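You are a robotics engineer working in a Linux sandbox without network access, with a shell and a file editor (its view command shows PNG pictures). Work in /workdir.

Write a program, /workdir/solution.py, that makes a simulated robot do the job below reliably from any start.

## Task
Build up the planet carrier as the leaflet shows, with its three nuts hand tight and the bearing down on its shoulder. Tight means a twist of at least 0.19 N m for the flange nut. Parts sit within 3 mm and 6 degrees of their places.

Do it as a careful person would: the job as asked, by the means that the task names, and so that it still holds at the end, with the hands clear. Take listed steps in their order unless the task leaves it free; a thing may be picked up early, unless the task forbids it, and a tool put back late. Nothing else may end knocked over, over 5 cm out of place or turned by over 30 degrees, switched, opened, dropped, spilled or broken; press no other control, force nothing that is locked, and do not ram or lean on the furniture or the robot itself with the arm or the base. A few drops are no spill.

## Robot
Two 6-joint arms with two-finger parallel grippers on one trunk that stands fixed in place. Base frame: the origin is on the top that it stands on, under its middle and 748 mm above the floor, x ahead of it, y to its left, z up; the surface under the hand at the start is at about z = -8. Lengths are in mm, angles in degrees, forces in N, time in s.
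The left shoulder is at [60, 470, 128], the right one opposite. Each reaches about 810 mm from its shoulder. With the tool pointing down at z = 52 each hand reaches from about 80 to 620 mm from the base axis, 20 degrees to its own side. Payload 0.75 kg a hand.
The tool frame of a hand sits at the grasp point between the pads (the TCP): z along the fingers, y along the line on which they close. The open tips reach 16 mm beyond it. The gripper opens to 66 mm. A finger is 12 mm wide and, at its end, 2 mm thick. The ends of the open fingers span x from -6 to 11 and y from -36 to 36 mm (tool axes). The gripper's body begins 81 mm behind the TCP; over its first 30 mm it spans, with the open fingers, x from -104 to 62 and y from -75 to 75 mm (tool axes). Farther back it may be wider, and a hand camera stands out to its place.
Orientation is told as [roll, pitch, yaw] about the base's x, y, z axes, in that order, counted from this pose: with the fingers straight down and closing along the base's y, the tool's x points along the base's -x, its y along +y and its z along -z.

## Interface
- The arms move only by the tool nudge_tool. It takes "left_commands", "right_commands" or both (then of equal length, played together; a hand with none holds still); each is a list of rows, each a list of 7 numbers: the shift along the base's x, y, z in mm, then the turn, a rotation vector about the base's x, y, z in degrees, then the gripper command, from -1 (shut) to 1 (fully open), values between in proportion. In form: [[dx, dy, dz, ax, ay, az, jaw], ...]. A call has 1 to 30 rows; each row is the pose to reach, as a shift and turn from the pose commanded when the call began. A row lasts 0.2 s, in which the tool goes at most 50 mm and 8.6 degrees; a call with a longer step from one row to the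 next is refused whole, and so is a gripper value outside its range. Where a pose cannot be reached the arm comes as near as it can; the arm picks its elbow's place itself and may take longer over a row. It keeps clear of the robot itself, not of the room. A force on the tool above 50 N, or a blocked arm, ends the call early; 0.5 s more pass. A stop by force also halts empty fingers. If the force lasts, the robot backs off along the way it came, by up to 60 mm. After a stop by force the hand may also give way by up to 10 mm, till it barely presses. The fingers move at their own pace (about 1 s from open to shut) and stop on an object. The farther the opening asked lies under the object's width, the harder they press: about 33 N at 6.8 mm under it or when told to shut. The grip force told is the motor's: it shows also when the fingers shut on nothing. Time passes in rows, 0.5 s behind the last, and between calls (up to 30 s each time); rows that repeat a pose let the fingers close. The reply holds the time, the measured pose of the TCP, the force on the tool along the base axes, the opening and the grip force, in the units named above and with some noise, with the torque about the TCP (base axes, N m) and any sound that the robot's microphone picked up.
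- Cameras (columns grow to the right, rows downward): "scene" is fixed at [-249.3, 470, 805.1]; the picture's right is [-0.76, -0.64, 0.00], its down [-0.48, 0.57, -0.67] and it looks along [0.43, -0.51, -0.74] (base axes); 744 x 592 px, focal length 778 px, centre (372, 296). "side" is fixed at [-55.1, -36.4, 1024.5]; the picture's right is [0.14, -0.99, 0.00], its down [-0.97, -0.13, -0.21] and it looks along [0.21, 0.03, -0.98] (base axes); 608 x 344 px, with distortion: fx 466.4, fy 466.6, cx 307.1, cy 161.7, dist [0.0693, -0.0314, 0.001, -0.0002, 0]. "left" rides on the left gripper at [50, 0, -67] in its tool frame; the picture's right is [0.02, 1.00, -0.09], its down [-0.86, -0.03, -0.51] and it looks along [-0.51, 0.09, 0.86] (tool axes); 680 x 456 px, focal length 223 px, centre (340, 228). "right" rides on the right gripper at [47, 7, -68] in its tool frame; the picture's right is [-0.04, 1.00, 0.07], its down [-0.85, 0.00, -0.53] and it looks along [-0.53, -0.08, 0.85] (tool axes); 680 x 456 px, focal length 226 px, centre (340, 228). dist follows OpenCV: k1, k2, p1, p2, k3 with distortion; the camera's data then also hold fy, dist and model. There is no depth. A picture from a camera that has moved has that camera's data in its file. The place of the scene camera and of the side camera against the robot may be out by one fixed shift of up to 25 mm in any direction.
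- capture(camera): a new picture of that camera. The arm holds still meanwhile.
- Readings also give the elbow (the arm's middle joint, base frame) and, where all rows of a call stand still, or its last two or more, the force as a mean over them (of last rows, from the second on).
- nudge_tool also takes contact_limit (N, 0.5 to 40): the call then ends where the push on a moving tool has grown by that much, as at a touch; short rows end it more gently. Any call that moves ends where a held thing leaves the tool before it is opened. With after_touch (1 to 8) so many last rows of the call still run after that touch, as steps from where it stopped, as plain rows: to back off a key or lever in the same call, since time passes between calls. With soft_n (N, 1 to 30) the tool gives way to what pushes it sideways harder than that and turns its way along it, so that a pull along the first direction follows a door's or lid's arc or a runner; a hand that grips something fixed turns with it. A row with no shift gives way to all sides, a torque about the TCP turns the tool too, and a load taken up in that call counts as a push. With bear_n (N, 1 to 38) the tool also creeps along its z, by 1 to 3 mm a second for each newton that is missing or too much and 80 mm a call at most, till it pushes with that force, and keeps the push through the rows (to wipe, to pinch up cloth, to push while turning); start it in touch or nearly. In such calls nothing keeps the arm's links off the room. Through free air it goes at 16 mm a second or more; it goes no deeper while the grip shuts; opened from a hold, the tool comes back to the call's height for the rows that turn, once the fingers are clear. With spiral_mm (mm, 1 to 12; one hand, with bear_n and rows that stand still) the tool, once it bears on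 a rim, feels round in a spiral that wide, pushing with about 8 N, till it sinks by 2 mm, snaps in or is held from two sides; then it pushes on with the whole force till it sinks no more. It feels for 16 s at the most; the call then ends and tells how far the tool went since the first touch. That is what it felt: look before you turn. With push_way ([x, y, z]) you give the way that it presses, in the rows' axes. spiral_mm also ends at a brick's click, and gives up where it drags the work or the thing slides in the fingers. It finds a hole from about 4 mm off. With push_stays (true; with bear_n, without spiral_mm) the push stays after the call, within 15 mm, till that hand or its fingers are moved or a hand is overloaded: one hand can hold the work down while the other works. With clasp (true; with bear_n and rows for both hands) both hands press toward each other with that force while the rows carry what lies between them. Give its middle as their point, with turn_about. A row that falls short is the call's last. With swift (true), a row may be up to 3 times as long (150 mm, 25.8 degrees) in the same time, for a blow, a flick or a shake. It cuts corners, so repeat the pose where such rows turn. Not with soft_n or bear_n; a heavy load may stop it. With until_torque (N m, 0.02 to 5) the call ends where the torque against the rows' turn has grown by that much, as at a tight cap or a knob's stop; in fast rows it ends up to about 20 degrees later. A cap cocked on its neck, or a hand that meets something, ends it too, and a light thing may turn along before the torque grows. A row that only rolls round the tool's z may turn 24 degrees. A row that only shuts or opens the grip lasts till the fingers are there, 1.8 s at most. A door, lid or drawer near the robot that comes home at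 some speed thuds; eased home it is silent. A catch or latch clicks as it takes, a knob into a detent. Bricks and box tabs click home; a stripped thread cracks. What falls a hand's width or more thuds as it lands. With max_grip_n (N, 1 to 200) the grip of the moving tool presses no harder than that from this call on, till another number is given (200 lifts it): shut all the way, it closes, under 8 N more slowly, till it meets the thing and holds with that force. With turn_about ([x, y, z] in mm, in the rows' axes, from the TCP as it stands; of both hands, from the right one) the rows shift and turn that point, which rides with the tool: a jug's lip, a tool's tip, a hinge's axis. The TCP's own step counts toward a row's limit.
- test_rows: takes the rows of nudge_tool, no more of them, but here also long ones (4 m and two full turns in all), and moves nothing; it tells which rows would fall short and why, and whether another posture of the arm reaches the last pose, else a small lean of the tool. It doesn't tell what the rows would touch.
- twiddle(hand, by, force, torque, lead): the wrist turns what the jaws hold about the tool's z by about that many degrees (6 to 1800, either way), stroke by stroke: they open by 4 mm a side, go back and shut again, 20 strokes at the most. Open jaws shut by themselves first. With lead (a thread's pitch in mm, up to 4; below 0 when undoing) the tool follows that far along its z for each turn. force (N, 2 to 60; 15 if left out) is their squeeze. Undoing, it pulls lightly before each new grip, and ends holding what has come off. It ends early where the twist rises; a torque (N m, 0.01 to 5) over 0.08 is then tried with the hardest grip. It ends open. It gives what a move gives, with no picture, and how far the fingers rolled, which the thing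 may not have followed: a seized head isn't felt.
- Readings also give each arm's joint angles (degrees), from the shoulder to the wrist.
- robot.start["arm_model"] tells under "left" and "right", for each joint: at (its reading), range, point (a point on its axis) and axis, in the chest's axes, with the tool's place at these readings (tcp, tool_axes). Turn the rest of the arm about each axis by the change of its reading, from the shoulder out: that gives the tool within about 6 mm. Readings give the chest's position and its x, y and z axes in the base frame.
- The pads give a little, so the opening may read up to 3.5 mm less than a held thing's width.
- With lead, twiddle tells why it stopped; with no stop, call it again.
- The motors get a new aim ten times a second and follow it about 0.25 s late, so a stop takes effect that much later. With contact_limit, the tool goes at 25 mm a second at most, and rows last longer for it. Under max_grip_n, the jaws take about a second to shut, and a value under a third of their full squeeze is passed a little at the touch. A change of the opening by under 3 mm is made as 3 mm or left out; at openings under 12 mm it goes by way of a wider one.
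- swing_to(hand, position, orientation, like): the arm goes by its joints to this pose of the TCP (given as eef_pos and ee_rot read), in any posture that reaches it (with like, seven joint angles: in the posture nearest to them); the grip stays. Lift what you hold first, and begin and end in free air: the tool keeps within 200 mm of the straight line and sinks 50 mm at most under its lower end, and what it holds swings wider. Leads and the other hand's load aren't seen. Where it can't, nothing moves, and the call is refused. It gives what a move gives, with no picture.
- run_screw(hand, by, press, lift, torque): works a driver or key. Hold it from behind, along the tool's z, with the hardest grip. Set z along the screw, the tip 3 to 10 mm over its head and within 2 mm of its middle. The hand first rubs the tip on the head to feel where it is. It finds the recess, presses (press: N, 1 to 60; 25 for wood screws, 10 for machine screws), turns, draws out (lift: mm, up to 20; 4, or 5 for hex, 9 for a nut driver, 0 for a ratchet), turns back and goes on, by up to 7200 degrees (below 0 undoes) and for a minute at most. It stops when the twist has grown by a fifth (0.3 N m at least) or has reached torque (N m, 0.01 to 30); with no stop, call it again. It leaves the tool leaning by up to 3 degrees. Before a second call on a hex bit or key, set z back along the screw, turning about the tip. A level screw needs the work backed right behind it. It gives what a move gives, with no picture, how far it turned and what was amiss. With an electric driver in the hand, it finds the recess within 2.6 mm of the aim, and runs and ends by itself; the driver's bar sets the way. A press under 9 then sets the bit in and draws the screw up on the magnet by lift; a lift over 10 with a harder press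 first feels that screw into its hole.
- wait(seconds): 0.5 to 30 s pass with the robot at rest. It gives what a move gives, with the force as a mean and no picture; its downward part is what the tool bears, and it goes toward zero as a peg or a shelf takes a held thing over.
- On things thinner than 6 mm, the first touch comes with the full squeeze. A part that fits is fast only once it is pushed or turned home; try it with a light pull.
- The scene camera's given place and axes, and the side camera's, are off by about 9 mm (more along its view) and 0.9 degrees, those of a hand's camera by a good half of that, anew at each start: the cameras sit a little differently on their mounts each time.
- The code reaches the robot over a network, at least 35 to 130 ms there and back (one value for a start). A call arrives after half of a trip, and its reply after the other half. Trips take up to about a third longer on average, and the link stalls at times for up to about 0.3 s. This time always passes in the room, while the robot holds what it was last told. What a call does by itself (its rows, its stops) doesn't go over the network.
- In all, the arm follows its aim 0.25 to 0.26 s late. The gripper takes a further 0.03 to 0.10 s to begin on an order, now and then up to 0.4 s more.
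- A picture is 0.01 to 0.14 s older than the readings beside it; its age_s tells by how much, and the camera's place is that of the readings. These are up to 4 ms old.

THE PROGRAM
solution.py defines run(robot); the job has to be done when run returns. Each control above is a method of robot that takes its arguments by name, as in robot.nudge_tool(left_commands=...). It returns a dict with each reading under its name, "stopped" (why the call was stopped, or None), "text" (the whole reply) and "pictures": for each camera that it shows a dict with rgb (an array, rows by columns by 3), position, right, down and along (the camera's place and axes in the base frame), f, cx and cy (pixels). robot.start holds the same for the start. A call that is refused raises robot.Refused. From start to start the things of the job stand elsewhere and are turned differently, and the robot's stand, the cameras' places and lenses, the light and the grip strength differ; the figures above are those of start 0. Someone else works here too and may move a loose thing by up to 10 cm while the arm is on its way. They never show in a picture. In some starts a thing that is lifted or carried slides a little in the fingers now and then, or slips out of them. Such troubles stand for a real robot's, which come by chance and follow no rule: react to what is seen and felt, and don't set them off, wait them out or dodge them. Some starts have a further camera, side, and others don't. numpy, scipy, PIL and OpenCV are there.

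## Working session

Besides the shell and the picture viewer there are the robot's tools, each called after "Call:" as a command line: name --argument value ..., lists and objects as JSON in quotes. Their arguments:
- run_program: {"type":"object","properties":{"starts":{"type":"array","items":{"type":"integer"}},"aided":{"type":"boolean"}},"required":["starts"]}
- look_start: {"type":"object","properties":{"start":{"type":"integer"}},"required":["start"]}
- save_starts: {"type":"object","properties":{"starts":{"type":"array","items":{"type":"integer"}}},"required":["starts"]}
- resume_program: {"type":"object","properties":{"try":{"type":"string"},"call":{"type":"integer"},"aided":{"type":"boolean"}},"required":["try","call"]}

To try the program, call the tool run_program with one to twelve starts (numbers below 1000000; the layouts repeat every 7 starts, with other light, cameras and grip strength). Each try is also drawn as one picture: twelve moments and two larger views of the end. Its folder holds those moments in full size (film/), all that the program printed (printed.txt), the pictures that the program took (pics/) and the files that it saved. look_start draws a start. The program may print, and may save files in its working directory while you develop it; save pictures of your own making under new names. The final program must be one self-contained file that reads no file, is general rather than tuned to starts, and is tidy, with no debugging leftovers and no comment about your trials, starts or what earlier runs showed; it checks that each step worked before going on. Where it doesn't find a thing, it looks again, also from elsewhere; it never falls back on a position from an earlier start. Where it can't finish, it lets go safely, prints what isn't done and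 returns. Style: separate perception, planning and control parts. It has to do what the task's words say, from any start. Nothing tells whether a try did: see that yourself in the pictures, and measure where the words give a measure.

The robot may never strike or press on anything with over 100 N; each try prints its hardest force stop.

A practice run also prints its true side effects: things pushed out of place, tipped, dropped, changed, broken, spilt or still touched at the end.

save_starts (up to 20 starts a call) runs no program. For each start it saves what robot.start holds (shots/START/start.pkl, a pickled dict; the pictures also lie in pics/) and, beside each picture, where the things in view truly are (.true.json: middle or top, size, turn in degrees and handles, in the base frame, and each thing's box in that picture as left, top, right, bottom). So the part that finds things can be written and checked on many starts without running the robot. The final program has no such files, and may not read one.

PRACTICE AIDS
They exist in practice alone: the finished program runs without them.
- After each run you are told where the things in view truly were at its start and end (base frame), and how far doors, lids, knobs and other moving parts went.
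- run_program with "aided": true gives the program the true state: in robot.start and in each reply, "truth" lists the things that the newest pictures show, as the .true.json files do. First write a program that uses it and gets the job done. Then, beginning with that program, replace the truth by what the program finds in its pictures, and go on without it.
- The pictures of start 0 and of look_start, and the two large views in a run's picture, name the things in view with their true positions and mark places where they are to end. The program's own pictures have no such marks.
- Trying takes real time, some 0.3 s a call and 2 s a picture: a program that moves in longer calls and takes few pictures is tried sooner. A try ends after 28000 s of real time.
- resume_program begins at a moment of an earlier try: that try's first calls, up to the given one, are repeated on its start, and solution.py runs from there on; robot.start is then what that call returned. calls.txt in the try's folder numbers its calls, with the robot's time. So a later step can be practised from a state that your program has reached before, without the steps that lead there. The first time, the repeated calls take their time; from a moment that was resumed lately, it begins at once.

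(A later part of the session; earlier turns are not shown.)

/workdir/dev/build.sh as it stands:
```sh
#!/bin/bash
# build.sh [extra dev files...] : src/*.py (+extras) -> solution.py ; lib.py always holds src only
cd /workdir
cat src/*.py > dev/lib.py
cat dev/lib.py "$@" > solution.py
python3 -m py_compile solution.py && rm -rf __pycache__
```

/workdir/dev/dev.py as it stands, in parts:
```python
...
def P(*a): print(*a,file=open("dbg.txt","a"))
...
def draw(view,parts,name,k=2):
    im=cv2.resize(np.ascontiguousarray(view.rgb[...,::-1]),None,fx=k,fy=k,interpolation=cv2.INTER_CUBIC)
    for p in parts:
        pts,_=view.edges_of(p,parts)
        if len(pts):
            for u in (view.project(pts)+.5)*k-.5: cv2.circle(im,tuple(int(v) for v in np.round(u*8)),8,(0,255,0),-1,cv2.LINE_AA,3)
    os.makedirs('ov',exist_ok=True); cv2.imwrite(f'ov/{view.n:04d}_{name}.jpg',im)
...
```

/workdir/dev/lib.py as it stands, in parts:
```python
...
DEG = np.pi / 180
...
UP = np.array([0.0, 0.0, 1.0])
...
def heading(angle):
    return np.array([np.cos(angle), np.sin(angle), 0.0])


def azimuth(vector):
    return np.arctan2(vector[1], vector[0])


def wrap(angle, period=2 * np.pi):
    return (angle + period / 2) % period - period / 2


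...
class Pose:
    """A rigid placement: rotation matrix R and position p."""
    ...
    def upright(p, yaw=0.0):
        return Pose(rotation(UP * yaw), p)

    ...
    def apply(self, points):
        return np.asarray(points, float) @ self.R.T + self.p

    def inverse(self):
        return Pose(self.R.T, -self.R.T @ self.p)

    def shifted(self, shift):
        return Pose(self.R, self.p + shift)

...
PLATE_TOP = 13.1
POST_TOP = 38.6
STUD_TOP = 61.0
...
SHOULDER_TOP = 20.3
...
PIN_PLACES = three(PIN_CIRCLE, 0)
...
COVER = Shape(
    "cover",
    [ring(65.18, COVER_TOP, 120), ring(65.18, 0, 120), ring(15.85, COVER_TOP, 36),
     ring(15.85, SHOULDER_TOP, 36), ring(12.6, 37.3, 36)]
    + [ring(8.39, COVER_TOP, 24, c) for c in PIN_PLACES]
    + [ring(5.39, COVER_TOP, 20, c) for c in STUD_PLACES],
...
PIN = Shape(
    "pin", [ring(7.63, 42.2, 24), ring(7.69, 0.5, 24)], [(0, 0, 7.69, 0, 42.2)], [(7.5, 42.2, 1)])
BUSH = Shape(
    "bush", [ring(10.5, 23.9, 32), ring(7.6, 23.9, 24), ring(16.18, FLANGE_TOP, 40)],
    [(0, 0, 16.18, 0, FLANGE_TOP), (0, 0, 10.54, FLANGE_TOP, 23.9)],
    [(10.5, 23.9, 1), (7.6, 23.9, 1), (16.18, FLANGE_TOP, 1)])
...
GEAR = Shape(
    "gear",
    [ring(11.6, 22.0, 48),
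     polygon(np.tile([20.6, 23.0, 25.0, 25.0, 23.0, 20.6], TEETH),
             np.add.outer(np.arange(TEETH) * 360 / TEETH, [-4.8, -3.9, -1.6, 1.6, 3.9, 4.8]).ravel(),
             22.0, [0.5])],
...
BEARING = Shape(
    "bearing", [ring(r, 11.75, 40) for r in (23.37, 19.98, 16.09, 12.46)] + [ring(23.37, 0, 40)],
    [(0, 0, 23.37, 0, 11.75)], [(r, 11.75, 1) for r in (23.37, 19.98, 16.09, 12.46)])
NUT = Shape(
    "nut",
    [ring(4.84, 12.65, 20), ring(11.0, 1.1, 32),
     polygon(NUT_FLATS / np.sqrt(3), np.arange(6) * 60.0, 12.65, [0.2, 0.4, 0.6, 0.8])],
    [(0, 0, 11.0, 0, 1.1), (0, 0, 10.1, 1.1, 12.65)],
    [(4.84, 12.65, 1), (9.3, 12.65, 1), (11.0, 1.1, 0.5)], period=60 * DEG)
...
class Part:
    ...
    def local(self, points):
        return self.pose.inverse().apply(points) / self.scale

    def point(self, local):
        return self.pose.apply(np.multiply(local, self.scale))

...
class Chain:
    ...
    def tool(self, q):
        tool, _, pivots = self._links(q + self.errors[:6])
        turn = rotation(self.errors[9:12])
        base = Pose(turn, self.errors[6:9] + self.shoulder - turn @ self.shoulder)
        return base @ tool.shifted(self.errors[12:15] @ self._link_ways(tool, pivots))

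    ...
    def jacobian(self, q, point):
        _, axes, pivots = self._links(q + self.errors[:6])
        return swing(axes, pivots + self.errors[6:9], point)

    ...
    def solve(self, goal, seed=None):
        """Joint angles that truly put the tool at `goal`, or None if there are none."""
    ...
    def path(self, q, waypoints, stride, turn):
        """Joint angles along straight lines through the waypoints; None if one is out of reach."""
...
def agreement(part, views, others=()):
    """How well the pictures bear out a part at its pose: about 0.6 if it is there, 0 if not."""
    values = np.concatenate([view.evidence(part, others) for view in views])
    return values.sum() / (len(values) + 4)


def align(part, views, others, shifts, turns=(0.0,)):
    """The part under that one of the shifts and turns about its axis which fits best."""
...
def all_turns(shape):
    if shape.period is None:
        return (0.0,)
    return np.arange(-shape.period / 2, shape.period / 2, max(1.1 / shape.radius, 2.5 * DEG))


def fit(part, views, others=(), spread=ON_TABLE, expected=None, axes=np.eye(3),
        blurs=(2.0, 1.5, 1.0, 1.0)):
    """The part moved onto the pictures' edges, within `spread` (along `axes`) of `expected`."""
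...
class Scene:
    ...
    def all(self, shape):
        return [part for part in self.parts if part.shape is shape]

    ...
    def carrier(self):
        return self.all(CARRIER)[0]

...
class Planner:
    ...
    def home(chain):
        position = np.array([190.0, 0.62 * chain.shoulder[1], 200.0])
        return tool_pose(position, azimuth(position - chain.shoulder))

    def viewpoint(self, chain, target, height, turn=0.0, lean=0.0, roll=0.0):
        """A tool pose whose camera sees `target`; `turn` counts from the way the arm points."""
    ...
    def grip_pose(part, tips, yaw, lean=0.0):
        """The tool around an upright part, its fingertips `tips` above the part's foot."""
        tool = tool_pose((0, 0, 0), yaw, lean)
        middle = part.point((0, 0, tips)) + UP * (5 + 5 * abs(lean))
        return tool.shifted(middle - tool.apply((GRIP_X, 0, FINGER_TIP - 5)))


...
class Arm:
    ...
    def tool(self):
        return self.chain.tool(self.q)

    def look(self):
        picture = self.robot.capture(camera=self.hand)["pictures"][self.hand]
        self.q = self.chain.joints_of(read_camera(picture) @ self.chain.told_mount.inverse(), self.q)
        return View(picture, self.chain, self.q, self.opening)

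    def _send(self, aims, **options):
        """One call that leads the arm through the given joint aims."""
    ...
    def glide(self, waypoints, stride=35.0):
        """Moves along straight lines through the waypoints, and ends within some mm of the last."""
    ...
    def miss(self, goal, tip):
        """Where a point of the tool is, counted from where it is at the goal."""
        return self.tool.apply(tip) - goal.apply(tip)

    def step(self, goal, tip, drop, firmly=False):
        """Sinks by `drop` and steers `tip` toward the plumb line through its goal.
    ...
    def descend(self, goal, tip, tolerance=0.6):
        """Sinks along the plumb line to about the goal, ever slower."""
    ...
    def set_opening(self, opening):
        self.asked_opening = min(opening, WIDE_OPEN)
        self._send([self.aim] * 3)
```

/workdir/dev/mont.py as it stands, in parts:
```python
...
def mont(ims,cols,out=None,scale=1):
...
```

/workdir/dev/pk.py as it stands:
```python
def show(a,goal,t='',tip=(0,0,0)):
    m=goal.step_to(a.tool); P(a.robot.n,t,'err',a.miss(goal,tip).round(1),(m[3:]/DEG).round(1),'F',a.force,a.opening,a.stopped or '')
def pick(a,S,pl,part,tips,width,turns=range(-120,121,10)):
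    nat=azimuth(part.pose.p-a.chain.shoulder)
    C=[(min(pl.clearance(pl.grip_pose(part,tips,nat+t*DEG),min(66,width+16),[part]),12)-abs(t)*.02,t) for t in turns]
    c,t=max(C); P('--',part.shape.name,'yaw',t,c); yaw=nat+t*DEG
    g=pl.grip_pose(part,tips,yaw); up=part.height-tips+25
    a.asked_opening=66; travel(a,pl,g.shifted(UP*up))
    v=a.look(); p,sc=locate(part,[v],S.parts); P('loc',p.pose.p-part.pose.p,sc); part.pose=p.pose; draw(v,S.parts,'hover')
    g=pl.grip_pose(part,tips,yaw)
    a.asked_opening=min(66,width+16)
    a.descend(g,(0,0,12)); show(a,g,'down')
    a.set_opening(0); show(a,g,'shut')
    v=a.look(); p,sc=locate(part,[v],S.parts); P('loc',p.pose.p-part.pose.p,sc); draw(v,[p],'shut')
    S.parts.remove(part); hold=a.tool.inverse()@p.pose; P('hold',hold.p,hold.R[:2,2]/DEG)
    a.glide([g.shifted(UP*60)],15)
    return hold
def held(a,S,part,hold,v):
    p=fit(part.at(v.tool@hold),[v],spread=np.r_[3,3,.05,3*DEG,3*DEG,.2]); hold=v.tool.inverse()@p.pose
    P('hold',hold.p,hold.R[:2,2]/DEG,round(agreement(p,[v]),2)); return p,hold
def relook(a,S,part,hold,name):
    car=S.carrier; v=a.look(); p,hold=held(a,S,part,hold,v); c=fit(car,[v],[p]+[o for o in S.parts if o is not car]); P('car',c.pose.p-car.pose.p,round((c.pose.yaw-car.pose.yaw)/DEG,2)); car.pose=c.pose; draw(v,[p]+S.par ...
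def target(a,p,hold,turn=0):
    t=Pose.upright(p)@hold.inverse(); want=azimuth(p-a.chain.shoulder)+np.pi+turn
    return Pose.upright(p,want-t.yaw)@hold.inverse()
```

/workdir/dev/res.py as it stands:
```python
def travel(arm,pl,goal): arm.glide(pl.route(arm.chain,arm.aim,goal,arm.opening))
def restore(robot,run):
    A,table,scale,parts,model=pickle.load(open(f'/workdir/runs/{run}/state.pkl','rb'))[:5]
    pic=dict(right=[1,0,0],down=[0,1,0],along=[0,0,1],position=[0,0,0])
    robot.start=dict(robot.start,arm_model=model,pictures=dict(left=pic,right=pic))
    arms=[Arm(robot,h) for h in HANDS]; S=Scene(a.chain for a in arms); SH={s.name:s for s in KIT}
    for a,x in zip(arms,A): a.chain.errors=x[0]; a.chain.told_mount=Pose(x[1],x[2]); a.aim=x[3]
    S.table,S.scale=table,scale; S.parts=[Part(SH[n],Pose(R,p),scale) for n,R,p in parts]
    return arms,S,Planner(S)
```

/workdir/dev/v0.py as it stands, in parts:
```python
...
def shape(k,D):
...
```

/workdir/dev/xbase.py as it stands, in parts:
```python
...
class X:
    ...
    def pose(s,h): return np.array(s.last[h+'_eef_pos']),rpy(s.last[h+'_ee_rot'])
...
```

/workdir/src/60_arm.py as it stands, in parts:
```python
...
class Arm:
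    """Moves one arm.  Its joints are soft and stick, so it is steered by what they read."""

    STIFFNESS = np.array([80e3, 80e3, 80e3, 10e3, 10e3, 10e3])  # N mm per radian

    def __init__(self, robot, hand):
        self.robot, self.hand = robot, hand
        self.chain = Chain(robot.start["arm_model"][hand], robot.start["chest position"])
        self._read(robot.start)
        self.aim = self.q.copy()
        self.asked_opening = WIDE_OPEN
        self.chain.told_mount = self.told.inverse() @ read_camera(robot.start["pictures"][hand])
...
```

View /workdir/tmp/a.png

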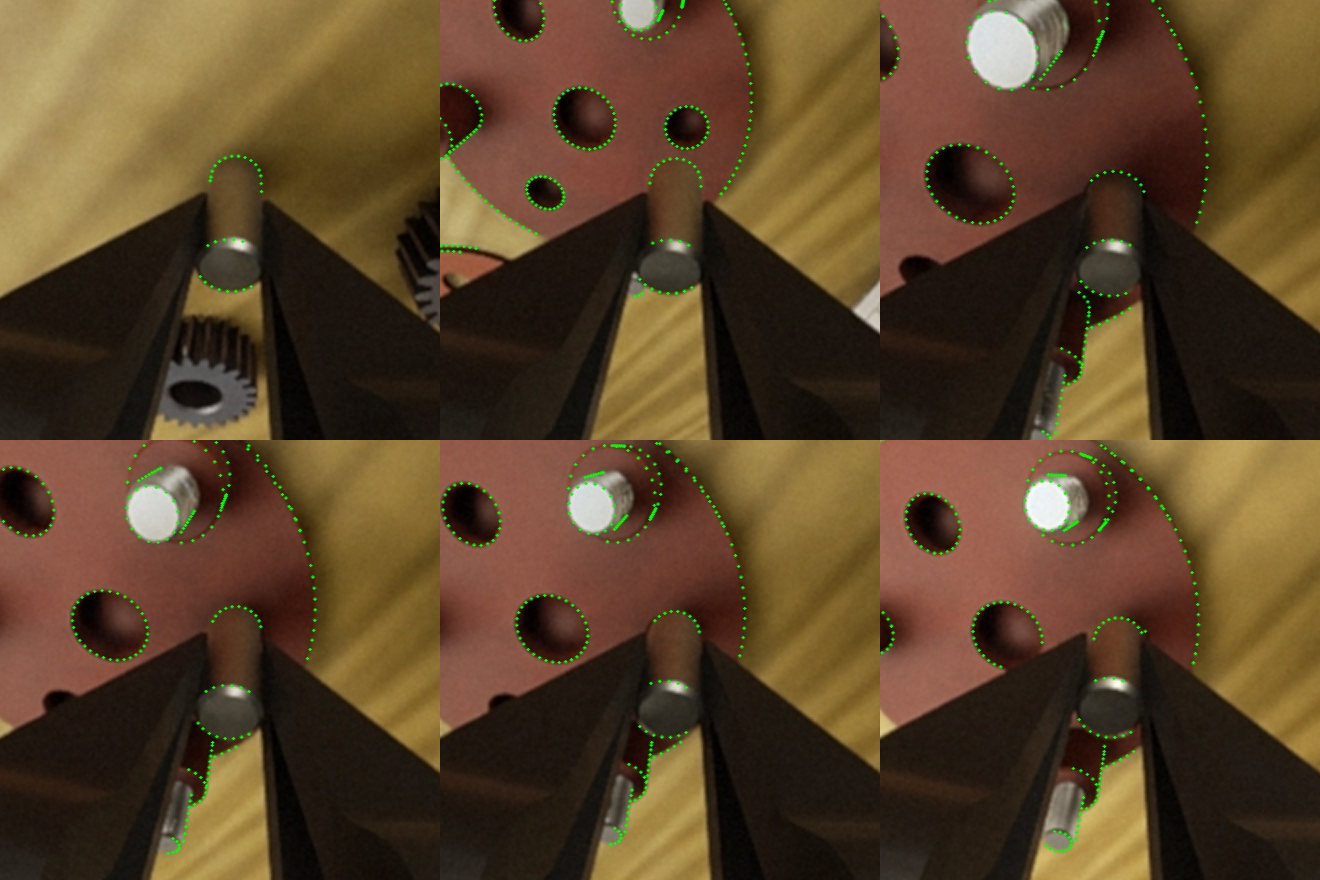

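```bash
cd /workdir
python3 - <<'E'
s=open('dev/pk.py').read()
s=s.replace("spread=np.r_[3,3,.05,3*DEG,3*DEG,.2]","spread=np.r_[3,3,.05,.1*DEG,.1*DEG,.2] if part.shape is not COVER else np.r_[3,3,1,.03,.03,.2]")
s=s.replace("c,t=max(C);","c,t=max(C);").replace("    g=pl.grip_pose(part,tips,yaw)\n    a.asked_opening=min","    if part.shape is NUT: yaw+=wrap(part.pose.yaw-yaw,60*DEG)\n    g=pl.grip_pose(part,tips,yaw)\n    a.asked_opening=min")
s+='''
def push(a,F,tip):
    J=a.chain.jacobian(a.q,a.tool.apply(tip)); return J[:3].T@np.array(F,float)/a.STIFFNESS
def insert(a,top,tip,depth,fmax=8):
    a.descend(top.shifted(UP*2),tip); show(a,top,'above',tip); bias=a.aim-a.q; f=0; z=a.miss(top,tip)[2]; base=a.q.copy()
    line=lambda z:a.chain.solve(a.chain.tool(base).shifted(UP*(z-z0)),a.q)
    z0=z
    for i in range(30):
        z=a.miss(top,tip)[2]; aim=line(z-4)+bias+push(a,(0,0,-f),tip)
        a._send([(a.aim+aim)/2,aim]); now=a.miss(top,tip)[2]; show(a,top,f'f{f}',tip)
        if now>z-1:
            if f>=fmax: break
            f=min(fmax,f+max(1.5,f*.7))
        else: f=max(0,f-1)
    aim=a.q+bias; a._send([a.aim+(aim-a.aim)*s for s in(.25,.5,.75,1)]); show(a,top,'unload',tip)
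def leave(a,S,part,top,tip,seat,width):
    a.set_opening(min(66,width+14)); show(a,top,'open',tip)
    a.glide([a.chain.tool(a.aim).shifted(UP*50)],12)
    part.pose=seat; v=a.look()
    p=align(part,[v],S.parts,np.outer(np.arange(-3,20,.5),UP),all_turns(part.shape)); p=fit(p,[v],S.parts,np.r_[.2,.2,3,.01,.01,.1]); P('seat',S.carrier.local(p.pose.p),agreement(p,[v],S.parts)); S.parts.append(p); draw(v,S.parts,'done')
def savestate(robot,arms,S):
    pickle.dump(([(a.chain.errors,a.chain.told_mount.R,a.chain.told_mount.p,a.aim) for a in arms],S.table,S.scale,[(p.shape.name,p.pose.R,p.pose.p) for p in S.parts],robot.start['arm_model']),open('state.pkl','wb'))
'''
open('dev/pk.py','w').write(s)
E
cat > dev/m5.py <<'E'
def main(robot):
    arms,S,pl=restore(robot,'007_start3'); a=arms[0]; car=S.carrier; s=S.scale
    for sh,tips,width,top,seat in[(PIN,22,16,PLATE_TOP,2),(BUSH,6,21,45,PLATE_TOP),(GEAR,5,50,PLATE_TOP+24.5,PLATE_TOP+1.5)]:
      for k in range(3):
        part=S.all(sh)[0]; hold=pick(a,S,pl,part,tips,width*s)
        p=car.point((*PIN_PLACES[k],top)); turn=0
        if sh is GEAR: turn=wrap(azimuth(p-car.pose.p)+np.pi/2-azimuth(p-a.chain.shoulder),np.pi)
        goal=lambda z:target(a,car.point((*PIN_PLACES[k],top))+UP*z,hold,turn)
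        travel(a,pl,goal(40)); hold=relook(a,S,part,hold,'over')
        insert(a,goal(0),hold.p,(top-seat)*s,5); P('want',-(top-seat)*s)
        leave(a,S,part,goal(0),hold.p,Pose.upright(car.point((*PIN_PLACES[k],seat))),width*s)
    travel(a,pl,pl.home(a.chain)); savestate(robot,arms,S)
E
dev/build.sh dev/dev.py dev/res.py dev/pk.py dev/m5.py
```

```text
(no output)
```

Call:
resume_program --try "007_start3" --call 104 --aided true

```text
start 3: the program ran to its end; ended at 635 s after 459 calls; force stops 0; side effects: none; picture: runs/011_start3/film.png
truly, at the start (base frame, mm): planet pin middle [206.0, 202.0, 16.0], turned -106.0 degrees; flanged bush middle [77.0, 130.0, 7.0], turned -111.0 degrees; planet gear middle [242.0, 130.0, 6.0], turned -89.0 degrees; planet pin middle [38.0, 158.0, 16.0], turned -100.0 degrees; flanged bush middle [118.0, 213.0, 7.0], turned -64.0 degrees; planet gear middle [277.0, 230.0, 6.0], turned -96.0 degrees; planet pin middle [87.0, 299.0, 16.0], turned -85.0 degrees; flanged bush middle [315.0, 282.0, 7.0], turned -97.0 degrees; planet gear middle [236.0, 326.0, 6.0], turned -74.0 degrees; carrier cover middle [188.0, -174.0, 14.0], turned -88.0 degrees; blue-sealed bearing middle [209.0, -387.0, 1.0], turned -74.0 degrees; flange nut middle [53.0, -119.0, 2.0], turned -112.0 degrees; flange nut middle [-4.0, -199.0, 2.0], turned -67.0 degrees; flange nut middle [55.0, -308.0, 2.0], turned -83.0 degrees; leaflet middle [462.0, -23.0, 136.0], turned -80.0 degrees; planet carrier middle [201.0, -19.0, 24.0], turned -67.0 degrees
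truly, at the end (base frame, mm): planet pin middle [171.0, 3.0, 18.0], turned -123.0 degrees; flanged bush middle [170.0, 3.0, 20.0], turned -133.0 degrees; planet gear middle [197.0, -58.0, 22.0], turned -27.0 degrees; planet pin middle [237.0, -5.0, 18.0], turned -125.0 degrees; flanged bush middle [236.0, -5.0, 20.0], turned -57.0 degrees; planet gear middle [170.0, 3.0, 22.0], turned -148.0 degrees; planet pin middle [197.0, -58.0, 18.0], turned -83.0 degrees; flanged bush middle [197.0, -58.0, 20.0], turned -87.0 degrees; planet gear middle [236.0, -5.0, 22.0], turned -91.0 degrees; carrier cover middle [188.0, -174.0, 14.0], turned -88.0 degrees; blue-sealed bearing middle [209.0, -387.0, 1.0], turned -74.0 degrees; flange nut middle [53.0, -119.0, 2.0], turned -112.0 degrees; flange nut middle [-4.0, -199.0, 2.0], turned -67.0 degrees; flange nut middle [55.0, -308.0, 2.0], turned -83.0 degrees; planet carrier middle [201.0, -19.0, 24.0], turned -67.0 degrees; leaflet middle [462.0, -23.0, 136.0], turned -80.0 degrees
```

```bash
cd /workdir; sed 's/  */ /g; s/\[ /[/g' runs/011_start3/dbg.txt | grep -v -e ' f0 ' -e '^loc' -e ' down ' -e ' f1.5' -e ' f3.0'
```

```text
-- pin yaw 50 11.0
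15 shut err [0.9 0.2 -0.8] [-0.1 0.2 0. ] F [-1.5 -1.2 1.6] 13.4 
hold [2.39 0.48 35.24] [0.16 -0.18]
hold [2.8 0.36 35.24] [0.18 -0.18] 0.54
car [0.09 0.08 0.14] 0.04
28 above err [-0.2 0.1 2.1] [-0.1 0.1 0.1] F [-2.4 2.3 0.8] 13.4 
33 f2.0 err [0.3 0.3 -10.5] [0.1 0.3 0.2] F [-2.3 2.7 10.1] 13.4 
34 f3.5 err [-0. -0.2 -11.5] [-0.1 0.2 0.2] F [-2.9 4.9 16.5] 13.4 
35 f5 err [0.6 -0.5 -15.5] [-0.1 0.2 0.3] F [-0.3 -0.1 17.1] 13.4 
36 f4 err [0.6 -0.6 -15.9] [-0.1 0.2 0.3] F [-1.5 0.4 18. ] 13.4 
37 f5 err [1. -0.9 -18.7] [-0.2 0.1 0.2] F [-0.7 0. 20.5] 13.4 
38 f4 err [1. -0.9 -18.7] [-0.2 0.1 0.2] F [-1.9 2.5 18.7] 13.4 
39 f5 err [1. -0.9 -18.7] [-0.2 0. 0.2] F [-2.9 5.4 21.3] 13.4 
40 unload err [0.8 -1.1 -18.8] [-0.2 0. 0.4] F [-1.2 0.9 6.3] 13.4 
want -10.30534385920778
41 open err [-0.6 -1.8 -18.7] [-0.2 -0. 0.2] F [0.2 0.2 0.8] 29.4 
seat [41.35 0.12 2.52] 0.6477407
-- pin yaw 0 12.0
58 shut err [-0.3 0.8 -1.7] [0.2 0.1 0.1] F [-0.2 0.8 1.5] 13.4 
hold [1.58 0.48 34.76] [0.3 -0.09]
hold [1.64 0.31 34.77] [0.32 -0.1 ] 0.63
car [0.04 -0.03 -0.1 ] 0.17
72 above err [0.3 -0.2 2.7] [-0.1 -0.2 0.1] F [0.6 -1.1 1.8] 13.4 
81 f5 err [0.7 -0.3 -13.6] [-0.2 -0.3 -0. ] F [1.7 -0.9 17.7] 13.4 
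82 f4 err [0.5 -0.2 -15.3] [-0. -0.2 -0. ] F [0.5 2.4 16.6] 13.4 
83 f3 err [0.5 -0.2 -15.3] [0. -0.2 -0. ] F [-0.3 4. 15.3] 13.4 
84 f5 err [0.7 -0.2 -18.2] [0.1 -0.2 -0. ] F [0.5 0.5 17.2] 13.4 
85 f4 err [0.7 -0.2 -18.2] [0.1 -0.2 -0. ] F [0.4 1.7 19.9] 13.4 
86 f5 err [0.7 -0.4 -18.1] [-0.2 -0.2 -0. ] F [0. 4.6 21.4] 13.4 
87 unload err [0.5 -0.4 -18.3] [-0.2 -0.2 -0.1] F [-0.5 3.2 3.7] 13.4 
want -10.30534385920778
88 open err [2.9 0.3 -18.4] [-0. -0.3 0.1] F [0.7 2.2 2.6] 29.1 
seat [-20.69 35.91 2.23] 0.7013572
-- pin yaw 0 12.0
106 shut err [-0.2 1. -1.3] [0.3 0. -0.2] F [-0.2 0.6 0.9] 13.4 
hold [1.31 0.49 35.23] [0.35 -0.08]
hold [1.26 0.32 35.23] [0.39 -0.09] 0.64
car [-0.07 0.14 -0.33] -0.1
119 above err [0.5 -0.1 1.9] [-0.2 -0.1 -0.1] F [-0.7 -0.5 0.6] 13.4 
122 f0.5 err [0.4 0.8 -7. ] [0. -0. -0.3] F [-0.8 0.7 1. ] 13.4 
126 f0.5 err [0.4 -0.2 -10.6] [-0.2 -0.1 -0.2] F [-0.1 -2.7 8. ] 13.4 
127 f2.0 err [0.6 -0.3 -10.8] [-0.2 -0.1 -0.2] F [-1. 5.1 7.8] 13.4 
128 f3.5 err [0.6 -0.2 -10.8] [-0.3 -0.1 -0.2] F [-0.2 -2.4 16.3] 13.4 
129 f5 err [0.7 -0.6 -12.8] [-0.6 -0.2 -0.2] F [1.2 -2.7 16.7] 13.4 
130 f4 err [0.7 -0.6 -13. ] [-0.5 -0.2 -0.2] F [0.2 -0.5 15.3] 13.4 
131 f5 err [0.5 -0.6 -14.3] [-0.5 -0.2 -0.2] F [0.3 0.1 16.4] 13.4 
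132 f4 err [0.4 -0.5 -14.6] [-0.3 -0.1 -0.2] F [-0.2 -1.3 16.4] 13.4 
133 f5 err [0.7 -0.7 -17. ] [-0.5 -0.2 -0.2] F [-0.6 0.5 16.9] 13.4 
134 f4 err [0.6 -0.7 -17.1] [-0.4 -0.1 -0.2] F [-1.1 -1.4 17.2] 13.4 
135 f5 err [0.5 -0.5 -17.8] [-0.4 -0.1 -0.2] F [0.4 -1.9 17.9] 13.4 
136 unload err [0.4 -0.6 -18. ] [-0.4 -0.1 -0.2] F [-1.1 -3.8 5.5] 13.4 
want -10.30534385920778
137 open err [-3.9 -1.7 -18.1] [-0.6 0.2 -0.5] F [-1.5 -2.3 3.4] 28.2 
seat [-20.7 -35.74 1.98] 0.66907185
-- bush yaw 0 12.0
154 shut err [-0.6 1. -1. ] [0. 0.3 0.7] F [-0.3 -1.3 1.4] 19.2 
hold [1.94 0.45 20.34] [0.14 -0.29]
hold [1.81 0.26 20.34] [0.13 -0.27] 0.66
car [0.37 -0.08 0.12] -0.03
168 above err [-0. 0.6 2.5] [0. 0.1 0.2] F [0.4 -0.4 0.9] 19.2 
181 f5 err [0.4 -0.7 -30.4] [-0.5 -0. 0.1] F [0.6 -1.9 23.9] 19.2 
182 unload err [0.1 -0.8 -30.5] [-0.5 0.1 -0.2] F [-0.5 0.3 7.7] 19.2 
want -29.616258478263795
183 open err [-5.3 -2.9 -30.1] [-0.7 0.4 -0.6] F [-2. -0.6 8.6] 32.6 
seat [41.42 -0.09 15.52] 0.69826406
-- bush yaw 30 11.4
199 shut err [-0.9 -0.5 -0.6] [-0. 0.3 0.1] F [-0.9 -0.7 2.9] 19.2 
hold [3.29 0.27 20.63] [0.17 -0.27]
hold [3.32 0.39 20.63] [0.18 -0.28] 0.7
car [-0.12 -0.16 -0.02] -0.02
213 above err [0.3 -0.1 2.3] [0. 0.1 0.2] F [-0.2 0.7 0.7] 19.2 
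227 f5 err [0.9 -0.1 -30.7] [-0.2 0. 0.6] F [-0.6 1.1 20. ] 19.2 
228 f4 err [0.9 -0.1 -30.7] [-0.2 0. 0.6] F [-1.3 0.7 22.5] 19.2 
229 f5 err [0.9 -0.2 -30.7] [-0.3 -0. 0.6] F [-0.8 -0.4 24.4] 19.2 
230 unload err [0.8 -0.2 -30.8] [-0.3 -0. 0.6] F [-0.8 0.3 8.5] 19.2 
want -29.616258478263795
231 open err [-3. -1.3 -30.4] [-0.4 0.3 0.4] F [-1.7 0.1 6.3] 32.6 
seat [-20.67 35.69 15.2 ] 0.6477663
-- bush yaw -50 11.0
249 shut err [-0. -0.1 -0.4] [0. -0.2 -0.3] F [0.6 -0.3 0.6] 19.2 
hold [3.26 0.17 20.91] [0.03 0.1 ]
hold [3.07 0.04 20.91] [0.02 0.11] 0.66
car [-0.09 0.14 -0.07] 0.01
266 above err [0.1 -0.1 2.4] [-0.2 -0.2 -0.1] F [-0.8 3.1 0.7] 19.2 
276 f0.5 err [0.1 0.1 -25.2] [-0.1 -0.2 -0.1] F [-0.2 1.7 1. ] 19.2 
282 f5 err [0.7 -0.9 -30.7] [-0.4 -0.4 -0.3] F [-0.7 4.4 19.3] 19.2 
283 f4 err [0.7 -0.9 -30.8] [-0.1 -0.3 -0.3] F [-2. 8.3 18.7] 19.2 
284 f5 err [0.7 -0.9 -30.8] [-0.3 -0.3 -0.3] F [1.8 -0.1 23.5] 19.2 
285 unload err [0.6 -1.1 -30.8] [-0.3 -0.4 -0.3] F [-0.2 0.7 6.5] 19.2 
want -29.616258478263795
286 open err [2.2 -0.9 -30.6] [-0.3 -0.6 -0.2] F [0.1 -0.2 0.2] 33.0 
seat [-20.88 -35.79 12.25] 0.5996566
-- gear yaw -10 11.8
310 shut err [-0.3 0.2 -2.7] [0.2 -0.1 -0.2] F [0.2 0.2 0.5] 45.4 
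hold [2.26 0.29 17.69] [0.16 0.13]
hold [2.37 0.27 17.69] [0.16 0.13] 0.58
car [-0.15 -0.42 0.28] -0.06
324 above err [-0. 0.1 1.3] [0.3 -0.1 -0.2] F [0.7 -1.1 -0.8] 45.4 
327 f0.5 err [0.2 0. -1.5] [0. -0.2 -0.3] F [1. -0.8 4. ] 45.4 
328 f2.0 err [0.1 0.1 -5.2] [0.1 -0.2 -0.4] F [-0.3 1. 6. ] 45.4 
329 f1.0 err [0.1 -0.1 -5.3] [0.1 -0.2 -0.4] F [0.7 0. 7.3] 45.4 
330 f2.5 err [0.4 -0. -7.4] [-0.1 -0.3 -0.2] F [1.1 -0.2 10.1] 45.4 
333 f2.0 err [0.3 -0. -10. ] [-0.1 -0.3 -0.3] F [-0.1 3. 9.3] 45.4 
334 f3.5 err [0.1 0.2 -12.3] [0.1 -0.2 -0.2] F [0.1 2.7 10.4] 45.4 
335 f2.5 err [0.3 0.1 -13.3] [0.1 -0.2 -0.3] F [-0.7 4.3 10.8] 45.4 
338 f2.0 err [0.2 -0. -15.8] [0.1 -0.1 -0.4] F [-0.9 1.4 8.7] 45.4 
339 f3.5 err [0.4 -0. -19.5] [-0.1 -0.2 -0.3] F [0.9 -0.7 12.2] 45.4 
340 f2.5 err [0.4 -0.1 -19.5] [-0.1 -0.2 -0.3] F [0.1 2. 11. ] 45.4 
341 f4.25 err [0.1 -0.3 -20. ] [-0.3 -0.3 -0.3] F [1.1 -1.3 17.9] 45.4 
342 f5 err [0.3 0.1 -21.7] [-0.1 -0.2 -0.3] F [1. -0.5 16.9] 45.4 
343 f4 err [0.3 0. -22.1] [-0.1 -0.2 -0.3] F [0.7 -1.6 16.5] 45.4 
344 f5 err [0.2 -0.1 -23.9] [-0.1 -0.1 -0.3] F [-1.1 3.4 16.4] 45.4 
345 f4 err [0.2 -0.1 -23.9] [0. -0.1 -0.3] F [1.2 0.9 18.3] 45.4 
346 f5 err [0.2 -0.2 -23.9] [-0.2 -0.2 -0.3] F [0.1 -0.3 18.7] 45.4 
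347 unload err [0. -0.3 -24. ] [-0.2 -0.2 -0.4] F [1.3 -0.8 3.9] 45.4 
want -21.353415203763866
348 open err [-0.3 -0.7 -23.9] [-0.3 -0.1 -0.6] F [0.9 -2.4 1.3] 60.5 
seat [40.9 0.15 17.91] 0.7626741
-- gear yaw -30 11.4
365 shut err [-0.2 -0. -0.7] [-0. 0.2 0.1] F [0.3 0.5 1.3] 45.1 
hold [2.57 0.31 19.73] [0.06 -0.21]
hold [2.7 0.36 19.69] [0.12 -0.2 ] 0.8
car [0. 0.25 -0.14] -0.16
379 above err [-0.2 -0.3 2.3] [-0. -0.1 -0. ] F [0.5 -1.3 0. ] 45.1 
384 f0.5 err [0.4 -0.7 -7.1] [-0.2 -0.3 -0.2] F [0. 2. 6.1] 45.1 
385 f2.0 err [0.3 -0.8 -10.6] [-0.1 -0.2 -0.3] F [0.8 -0.2 6.9] 45.1 
386 f1.0 err [0.3 -0.7 -12. ] [-0. -0.2 -0.1] F [1.1 0.2 5.8] 45.1 
389 f0.5 err [0.4 -0.7 -16.2] [-0.3 -0.3 -0.4] F [1.2 1.1 4.8] 45.1 
392 f0.5 err [0.1 -0.3 -19.1] [-0.4 -0.3 -0.3] F [-0.4 1.4 5.4] 45.1 
396 f5 err [0.1 -0.6 -20.9] [-0.5 -0.2 -0.2] F [1.8 -2.9 17.5] 45.4 
397 f4 err [0. -0.4 -23. ] [-0.3 -0.2 -0.1] F [0.6 0.4 16. ] 45.4 
398 f3 err [0. -0.4 -23. ] [-0.2 -0.2 -0.1] F [0.4 0.2 15.8] 45.4 
399 f5 err [0. -0.5 -25.8] [-0.1 -0.2 -0.2] F [1.3 0.1 19.4] 45.4 
400 f4 err [-0.1 -0.6 -25.8] [-0.1 -0.2 -0.2] F [1. 1.4 19.5] 45.4 
401 f5 err [0. -0.6 -25.8] [-0.2 -0.2 -0.2] F [-0.1 0.5 24.4] 45.4 
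402 unload err [-0.2 -0.6 -25.9] [-0.1 -0.2 -0.2] F [0.1 1. 2.1] 45.4 
want -21.353415203763866
403 open err [-2.6 0.6 -25.6] [0.3 -0.1 -0.5] F [-1.3 2.5 0.8] 60.2 
seat [-20.52 35.95 19.17] 0.89909106
-- gear yaw -10 11.8
422 shut err [-0.4 1.1 -0.6] [0.1 0.4 0.5] F [0.9 -2.1 2.7] 45.1 
hold [2.38 0.41 20.33] [0.25 -0.35]
hold [2.5 0.36 20.33] [0.25 -0.35] 0.65
car [-0.33 -0.32 -0.13] 0.1
436 above err [0.3 -0.1 0.9] [0.1 -0.4 0.2] F [-0.2 -0.8 -1.2] 45.1 
440 f0.5 err [-0.1 -0.3 -3.7] [-0.1 -0.3 0.1] F [-1.2 5.8 2.6] 45.1 
441 f2.0 err [0.1 -0.4 -4.6] [-0.2 -0.4 0.1] F [-0.4 2.2 5.4] 45.1 
442 f3.5 err [0.2 0.2 -9.2] [0. -0.3 0.2] F [0. 0.1 8.8] 45.1 
443 f2.5 err [-0.1 -0. -9.8] [0. -0.3 0.2] F [0.2 0. 8.3] 45.1 
444 f4.25 err [0.1 0.2 -16.2] [-0.1 -0.3 0.1] F [-0.1 -2.8 9.9] 45.1 
445 f3.25 err [0.1 -0.1 -18.2] [0. -0.3 0.1] F [0.6 -3.3 10.2] 45.1 
446 f2.25 err [-0.1 0.3 -19. ] [-0. -0.3 0.1] F [-0.8 2.3 8.4] 45.1 
447 f3.825 err [-0.1 0.3 -19.1] [-0.3 -0.4 0.2] F [-0.3 -0.7 16.1] 45.1 
448 f5 err [0.2 0. -21.1] [-0.1 -0.3 0.2] F [-0.9 1.4 16.4] 45.4 
449 f4 err [0.2 0. -21.3] [-0.1 -0.3 0.2] F [0.4 -0.5 15.3] 45.1 
450 f5 err [0.2 0.4 -23.2] [-0.2 -0.4 0.2] F [-0.1 -1.4 16.9] 45.4 
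451 f4 err [0.3 0.3 -23.5] [-0.2 -0.4 0.2] F [-0.9 2.9 15.4] 45.4 
452 f5 err [0.1 -0. -25.8] [-0.4 -0.4 0.1] F [-1.6 -1. 15.3] 45.4 
453 f4 err [0.1 0.1 -25.9] [-0.1 -0.3 0.2] F [-2.1 4.6 15.6] 45.4 
454 f5 err [0.1 0. -25.9] [-0.3 -0.4 0.1] F [-0.9 2.5 18.7] 45.4 
455 unload err [-0.1 0. -26. ] [-0.4 -0.4 0. ] F [0.7 -4.9 4.6] 45.4 
want -21.353415203763866
456 open err [-0.2 -0.6 -26.1] [-0.6 -0.4 -0.1] F [0.4 -4.4 -0.9] 60.2 
seat [-20.89 -35.6 18.71] 0.81145996
```

```bash
cd /workdir && tail -1 runs/011_start3/calls.txt
sed -i 's/np.array(\[80e3, 80e3, 80e3, 10e3, 10e3, 10e3\])/np.repeat([200e3, 30e3], 3)/' src/60_arm.py
cat > dev/m6.py <<'E'
def main(robot):
    arms,S,pl=restore(robot,'011_start3'); a=arms[1]; car=S.carrier; s=S.scale
    def around(name,n=4):
        for k,t in enumerate(np.linspace(-90,90,n)):
            travel(a,pl,pl.viewpoint(a.chain,car.pose.p,120,t*DEG,(-12,5)[k%2]*DEG).shifted(-heading(azimuth(car.pose.p-a.chain.shoulder)+t*DEG)*25)); v=a.look(); c=fit(car,[v],[o for o in S.parts if o is not car]); P('car',c.pose.p-car.pose.p); car.pose=c.pose; draw(v,S.parts,name)
    around('asm')
    part=S.all(COVER)[0]; hold=pick(a,S,pl,part,22,25*s)
    yaws=[car.pose.yaw+k*120*DEG for k in range(3)]; nat=azimuth(car.pose.p-a.chain.shoulder)+np.pi
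    k=min(range(3),key=lambda k:abs(wrap((Pose.upright(car.pose.p,yaws[k])@hold.inverse()).yaw-nat)))
    goal=lambda z:Pose.upright(car.point((0,0,STUD_TOP))+UP*z,car.pose.yaw+k*120*DEG)@hold.inverse()
    travel(a,pl,goal(40)); v=a.look(); p,hold=held(a,S,part,hold,v); draw(v,[p]+S.parts,'over')
    insert(a,goal(0),hold.p,0,10); P('want',-(STUD_TOP-POST_TOP)*s)
    leave(a,S,part,goal(0),hold.p,Pose.upright(car.point((0,0,POST_TOP)),car.pose.yaw),25*s)
    around('cov')
    part=S.all(BEARING)[0]; hold=pick(a,S,pl,part,3,47*s)
    goal=lambda z:target(a,car.point((0,0,POST_TOP+39))+UP*z,hold)
    travel(a,pl,goal(40)); v=a.look(); p,hold=held(a,S,part,hold,v); draw(v,[p]+S.parts,'over')
    insert(a,goal(0),hold.p,0,10); P('want',-(39-SHOULDER_TOP)*s)
    leave(a,S,part,goal(0),hold.p,Pose.upright(car.point((0,0,POST_TOP+SHOULDER_TOP))),47*s)
    around('brg',3)
    savestate(robot,arms,S)
E
dev/build.sh dev/dev.py dev/res.py dev/pk.py dev/m6.py
```

```text
563 634.5 s nudge_tool
```

Call:
resume_program --try "011_start3" --call 563 --aided true

```text
start 3: the program ran to its end; ended at 830 s after 162 calls; force stops 0; side effects: none; picture: runs/012_start3/film.png
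truly, at the start (base frame, mm): planet pin middle [206.0, 202.0, 16.0], turned -106.0 degrees; flanged bush middle [77.0, 130.0, 7.0], turned -111.0 degrees; planet gear middle [242.0, 130.0, 6.0], turned -89.0 degrees; planet pin middle [38.0, 158.0, 16.0], turned -100.0 degrees; flanged bush middle [118.0, 213.0, 7.0], turned -64.0 degrees; planet gear middle [277.0, 230.0, 6.0], turned -96.0 degrees; planet pin middle [87.0, 299.0, 16.0], turned -85.0 degrees; flanged bush middle [315.0, 282.0, 7.0], turned -97.0 degrees; planet gear middle [236.0, 326.0, 6.0], turned -74.0 degrees; carrier cover middle [188.0, -174.0, 14.0], turned -88.0 degrees; blue-sealed bearing middle [209.0, -387.0, 1.0], turned -74.0 degrees; flange nut middle [53.0, -119.0, 2.0], turned -112.0 degrees; flange nut middle [-4.0, -199.0, 2.0], turned -67.0 degrees; flange nut middle [55.0, -308.0, 2.0], turned -83.0 degrees; leaflet middle [462.0, -23.0, 136.0], turned -80.0 degrees; planet carrier middle [201.0, -19.0, 24.0], turned -67.0 degrees
truly, at the end (base frame, mm): planet pin middle [171.0, 4.0, 18.0], turned -123.0 degrees; flanged bush middle [171.0, 4.0, 20.0], turned -130.0 degrees; planet gear middle [242.0, 130.0, 6.0], turned -89.0 degrees; planet pin middle [237.0, -4.0, 18.0], turned -125.0 degrees; flanged bush middle [236.0, -5.0, 20.0], turned -57.0 degrees; planet gear middle [261.0, 210.0, 6.0], turned -107.0 degrees; planet pin middle [197.0, -57.0, 18.0], turned -83.0 degrees; flanged bush middle [197.0, -57.0, 20.0], turned -86.0 degrees; planet gear middle [236.0, -5.0, 22.0], turned -91.0 degrees; carrier cover middle [201.0, -19.0, 71.0], turned -59.0 degrees; blue-sealed bearing middle [201.0, -19.0, 79.0], turned 1.0 degrees; flange nut middle [53.0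, -119.0, 2.0], turned -112.0 degrees; flange nut middle [-4.0, -199.0, 2.0], turned -67.0 degrees; flange nut middle [55.0, -308.0, 2.0], turned -83.0 degrees; planet carrier middle [201.0, -19.0, 24.0], turned -67.0 degrees; leaflet middle [462.0, -23.0, 136.0], turned -80.0 degrees
```

```bash
cd /workdir; sed 's/  */ /g; s/\[ /[/g' runs/012_start3/dbg.txt | grep -v  -e '^loc' -e ' down ' 
```

```text
car [0.26 0.22 0.04]
car [-0.08 -0.12 0.04]
car [0.11 -0.21 -0.08]
car [-0.23 0.33 0.17]
-- cover yaw 0 12.0
27 shut err [-0.1 -0.3 -2.7] [-0.2 -0.4 0.4] F [0. 0.7 2.4] 29.1 
hold [2.58 0.43 33.92] [0.03 -0.42]
hold [1.9 0.48 34.92] [1.01 -0.5 ] 0.15
71 above err [0. -0.9 1.7] [-0.1 0.1 -0.1] F [-1.2 -3.1 17.2] 22.4 
72 f0 err [0. -0.9 1.7] [-0.1 0.1 -0.2] F [-1.7 -2.8 19.3] 22.4 
73 f1.5 err [0.2 -1. 1.4] [0. 0.1 -0.3] F [-1.1 -0.8 23.1] 22.4 
74 f3.0 err [0.3 -0.9 1.4] [0.2 -0. -0.3] F [-1.3 -2.1 23.4] 22.4 
75 f5.1 err [0.3 -0.9 1.4] [0.2 0.1 -0.4] F [-1.7 -2.9 25.7] 22.4 
76 f8.669999999999998 err [0.3 -0.8 1.4] [0.3 0.1 -0.4] F [-1.5 -3.5 32.5] 22.4 
77 f10 err [0.3 -0.8 1.4] [0.3 0.1 -0.4] F [-0.9 -1.9 32.2] 22.4 
78 unload err [0.3 -0.7 1.4] [0.3 0.2 -0.4] F [-2.2 -3.5 15.2] 22.4 
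want -20.796369589752633
79 open err [0.2 0.1 1.3] [0.5 0.1 -0.5] F [1.8 1.7 0.7] 37.4 
seat [0.2 -0.26 61.71] 0.8152573
car [0.31 -0.27 0.02]
car [-0.39 -0.49 -0.01]
car [0.32 0.69 -0. ]
car [0.01 -0.39 0. ]
-- bearing yaw -30 11.4
110 shut err [-0.3 -1.1 -1.2] [-0.2 -0.1 0.5] F [-0.8 0.1 2.7] 42.6 
hold [2.75 0.23 17.44] [0.01 -0.16]
hold [2.71 0.24 17.45] [0.1 -0.22] 0.85
143 above err [-0.2 -0.5 -0.9] [-0.1 -0.3 0.4] F [0.1 1.9 17.5] 42.6 
144 f0 err [-0.2 -0.4 -3. ] [0.1 -0.4 0.4] F [-1.1 0.2 17.7] 42.6 
145 f0 err [-0.1 -0.3 -4.8] [0.2 -0.5 0.4] F [-0.4 0.5 18.7] 42.6 
146 f0 err [-0.5 -0.8 -11.6] [-0.3 -0.3 0.4] F [0.4 2.2 13.1] 39.7 
147 f0 err [-0.3 -0.8 -11.6] [-0.1 -0.3 0.4] F [-1.4 -1.1 21.7] 40.0 
148 f1.5 err [-0.3 -0.7 -11.6] [-0. -0.3 0.4] F [-1.7 -2.9 23.2] 40.0 
149 f3.0 err [-0.3 -0.7 -11.6] [0. -0.4 0.4] F [-0.7 -1.7 22.8] 40.0 
150 f5.1 err [-0.3 -0.7 -11.6] [0. -0.4 0.4] F [-1.8 -3.6 25.6] 40.0 
151 f8.669999999999998 err [-0.2 -0.7 -11.6] [0.1 -0.2 0.4] F [-0.8 -0.2 34.6] 40.0 
152 f10 err [-0.2 -0.7 -11.6] [0.1 -0.2 0.4] F [-0.7 -1.5 34.5] 40.0 
153 unload err [-0.3 -0.7 -11.6] [0.1 -0.2 0.5] F [-0.6 -0.5 17.4] 40.0 
want -17.36125497001671
154 open err [2.8 -1.1 -11.3] [0.2 -0.4 0.3] F [2. 1.6 2. ] 57.9 
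seat [0.03 0.02 72.78] 0.43481362
car [0.12 0.53 0.02]
car [-0.14 -0.76 0.01]
car [0.15 0.7 0.06]
```

```bash
cd /workdir && ls runs/012_start3/ov | tr '\n' ' '; grep -e '^loc' runs/012_start3/dbg.txt; python3 - <<'E'
import cv2,sys,glob
sys.path.insert(0,'dev'); from mont import mont
g=lambda n,k=0:sorted(glob.glob(f'runs/012_start3/ov/*_{n}*'))[k]
F=[g('asm',1),g('shut'),g('over'),g('cov',1)]
mont([cv2.imread(f)[:700,130:1230] for f in F],2,'tmp/a.png',.65)
E
```

```text
0002_asm.jpg 0004_asm.jpg 0006_asm.jpg 0008_asm.jpg 0010_hover.jpg 0028_shut.jpg 0031_over.jpg 0081_done.jpg 0083_cov.jpg 0085_cov.jpg 0087_cov.jpg 0089_cov.jpg 0092_hover.jpg 0111_shut.jpg 0114_over.jpg 0156_done.jpg 0158_brg.jpg 0160_brg.jpg 0162_brg.jpg loc [-0.21 -0.17 -0.47] 0.83094007
loc [-0.01 -0.03  0.02] 0.84104866
loc [-0.57 -0.   -0.17] 0.908666
loc [-0.41 -1.05  0.1 ] 0.86675245
```

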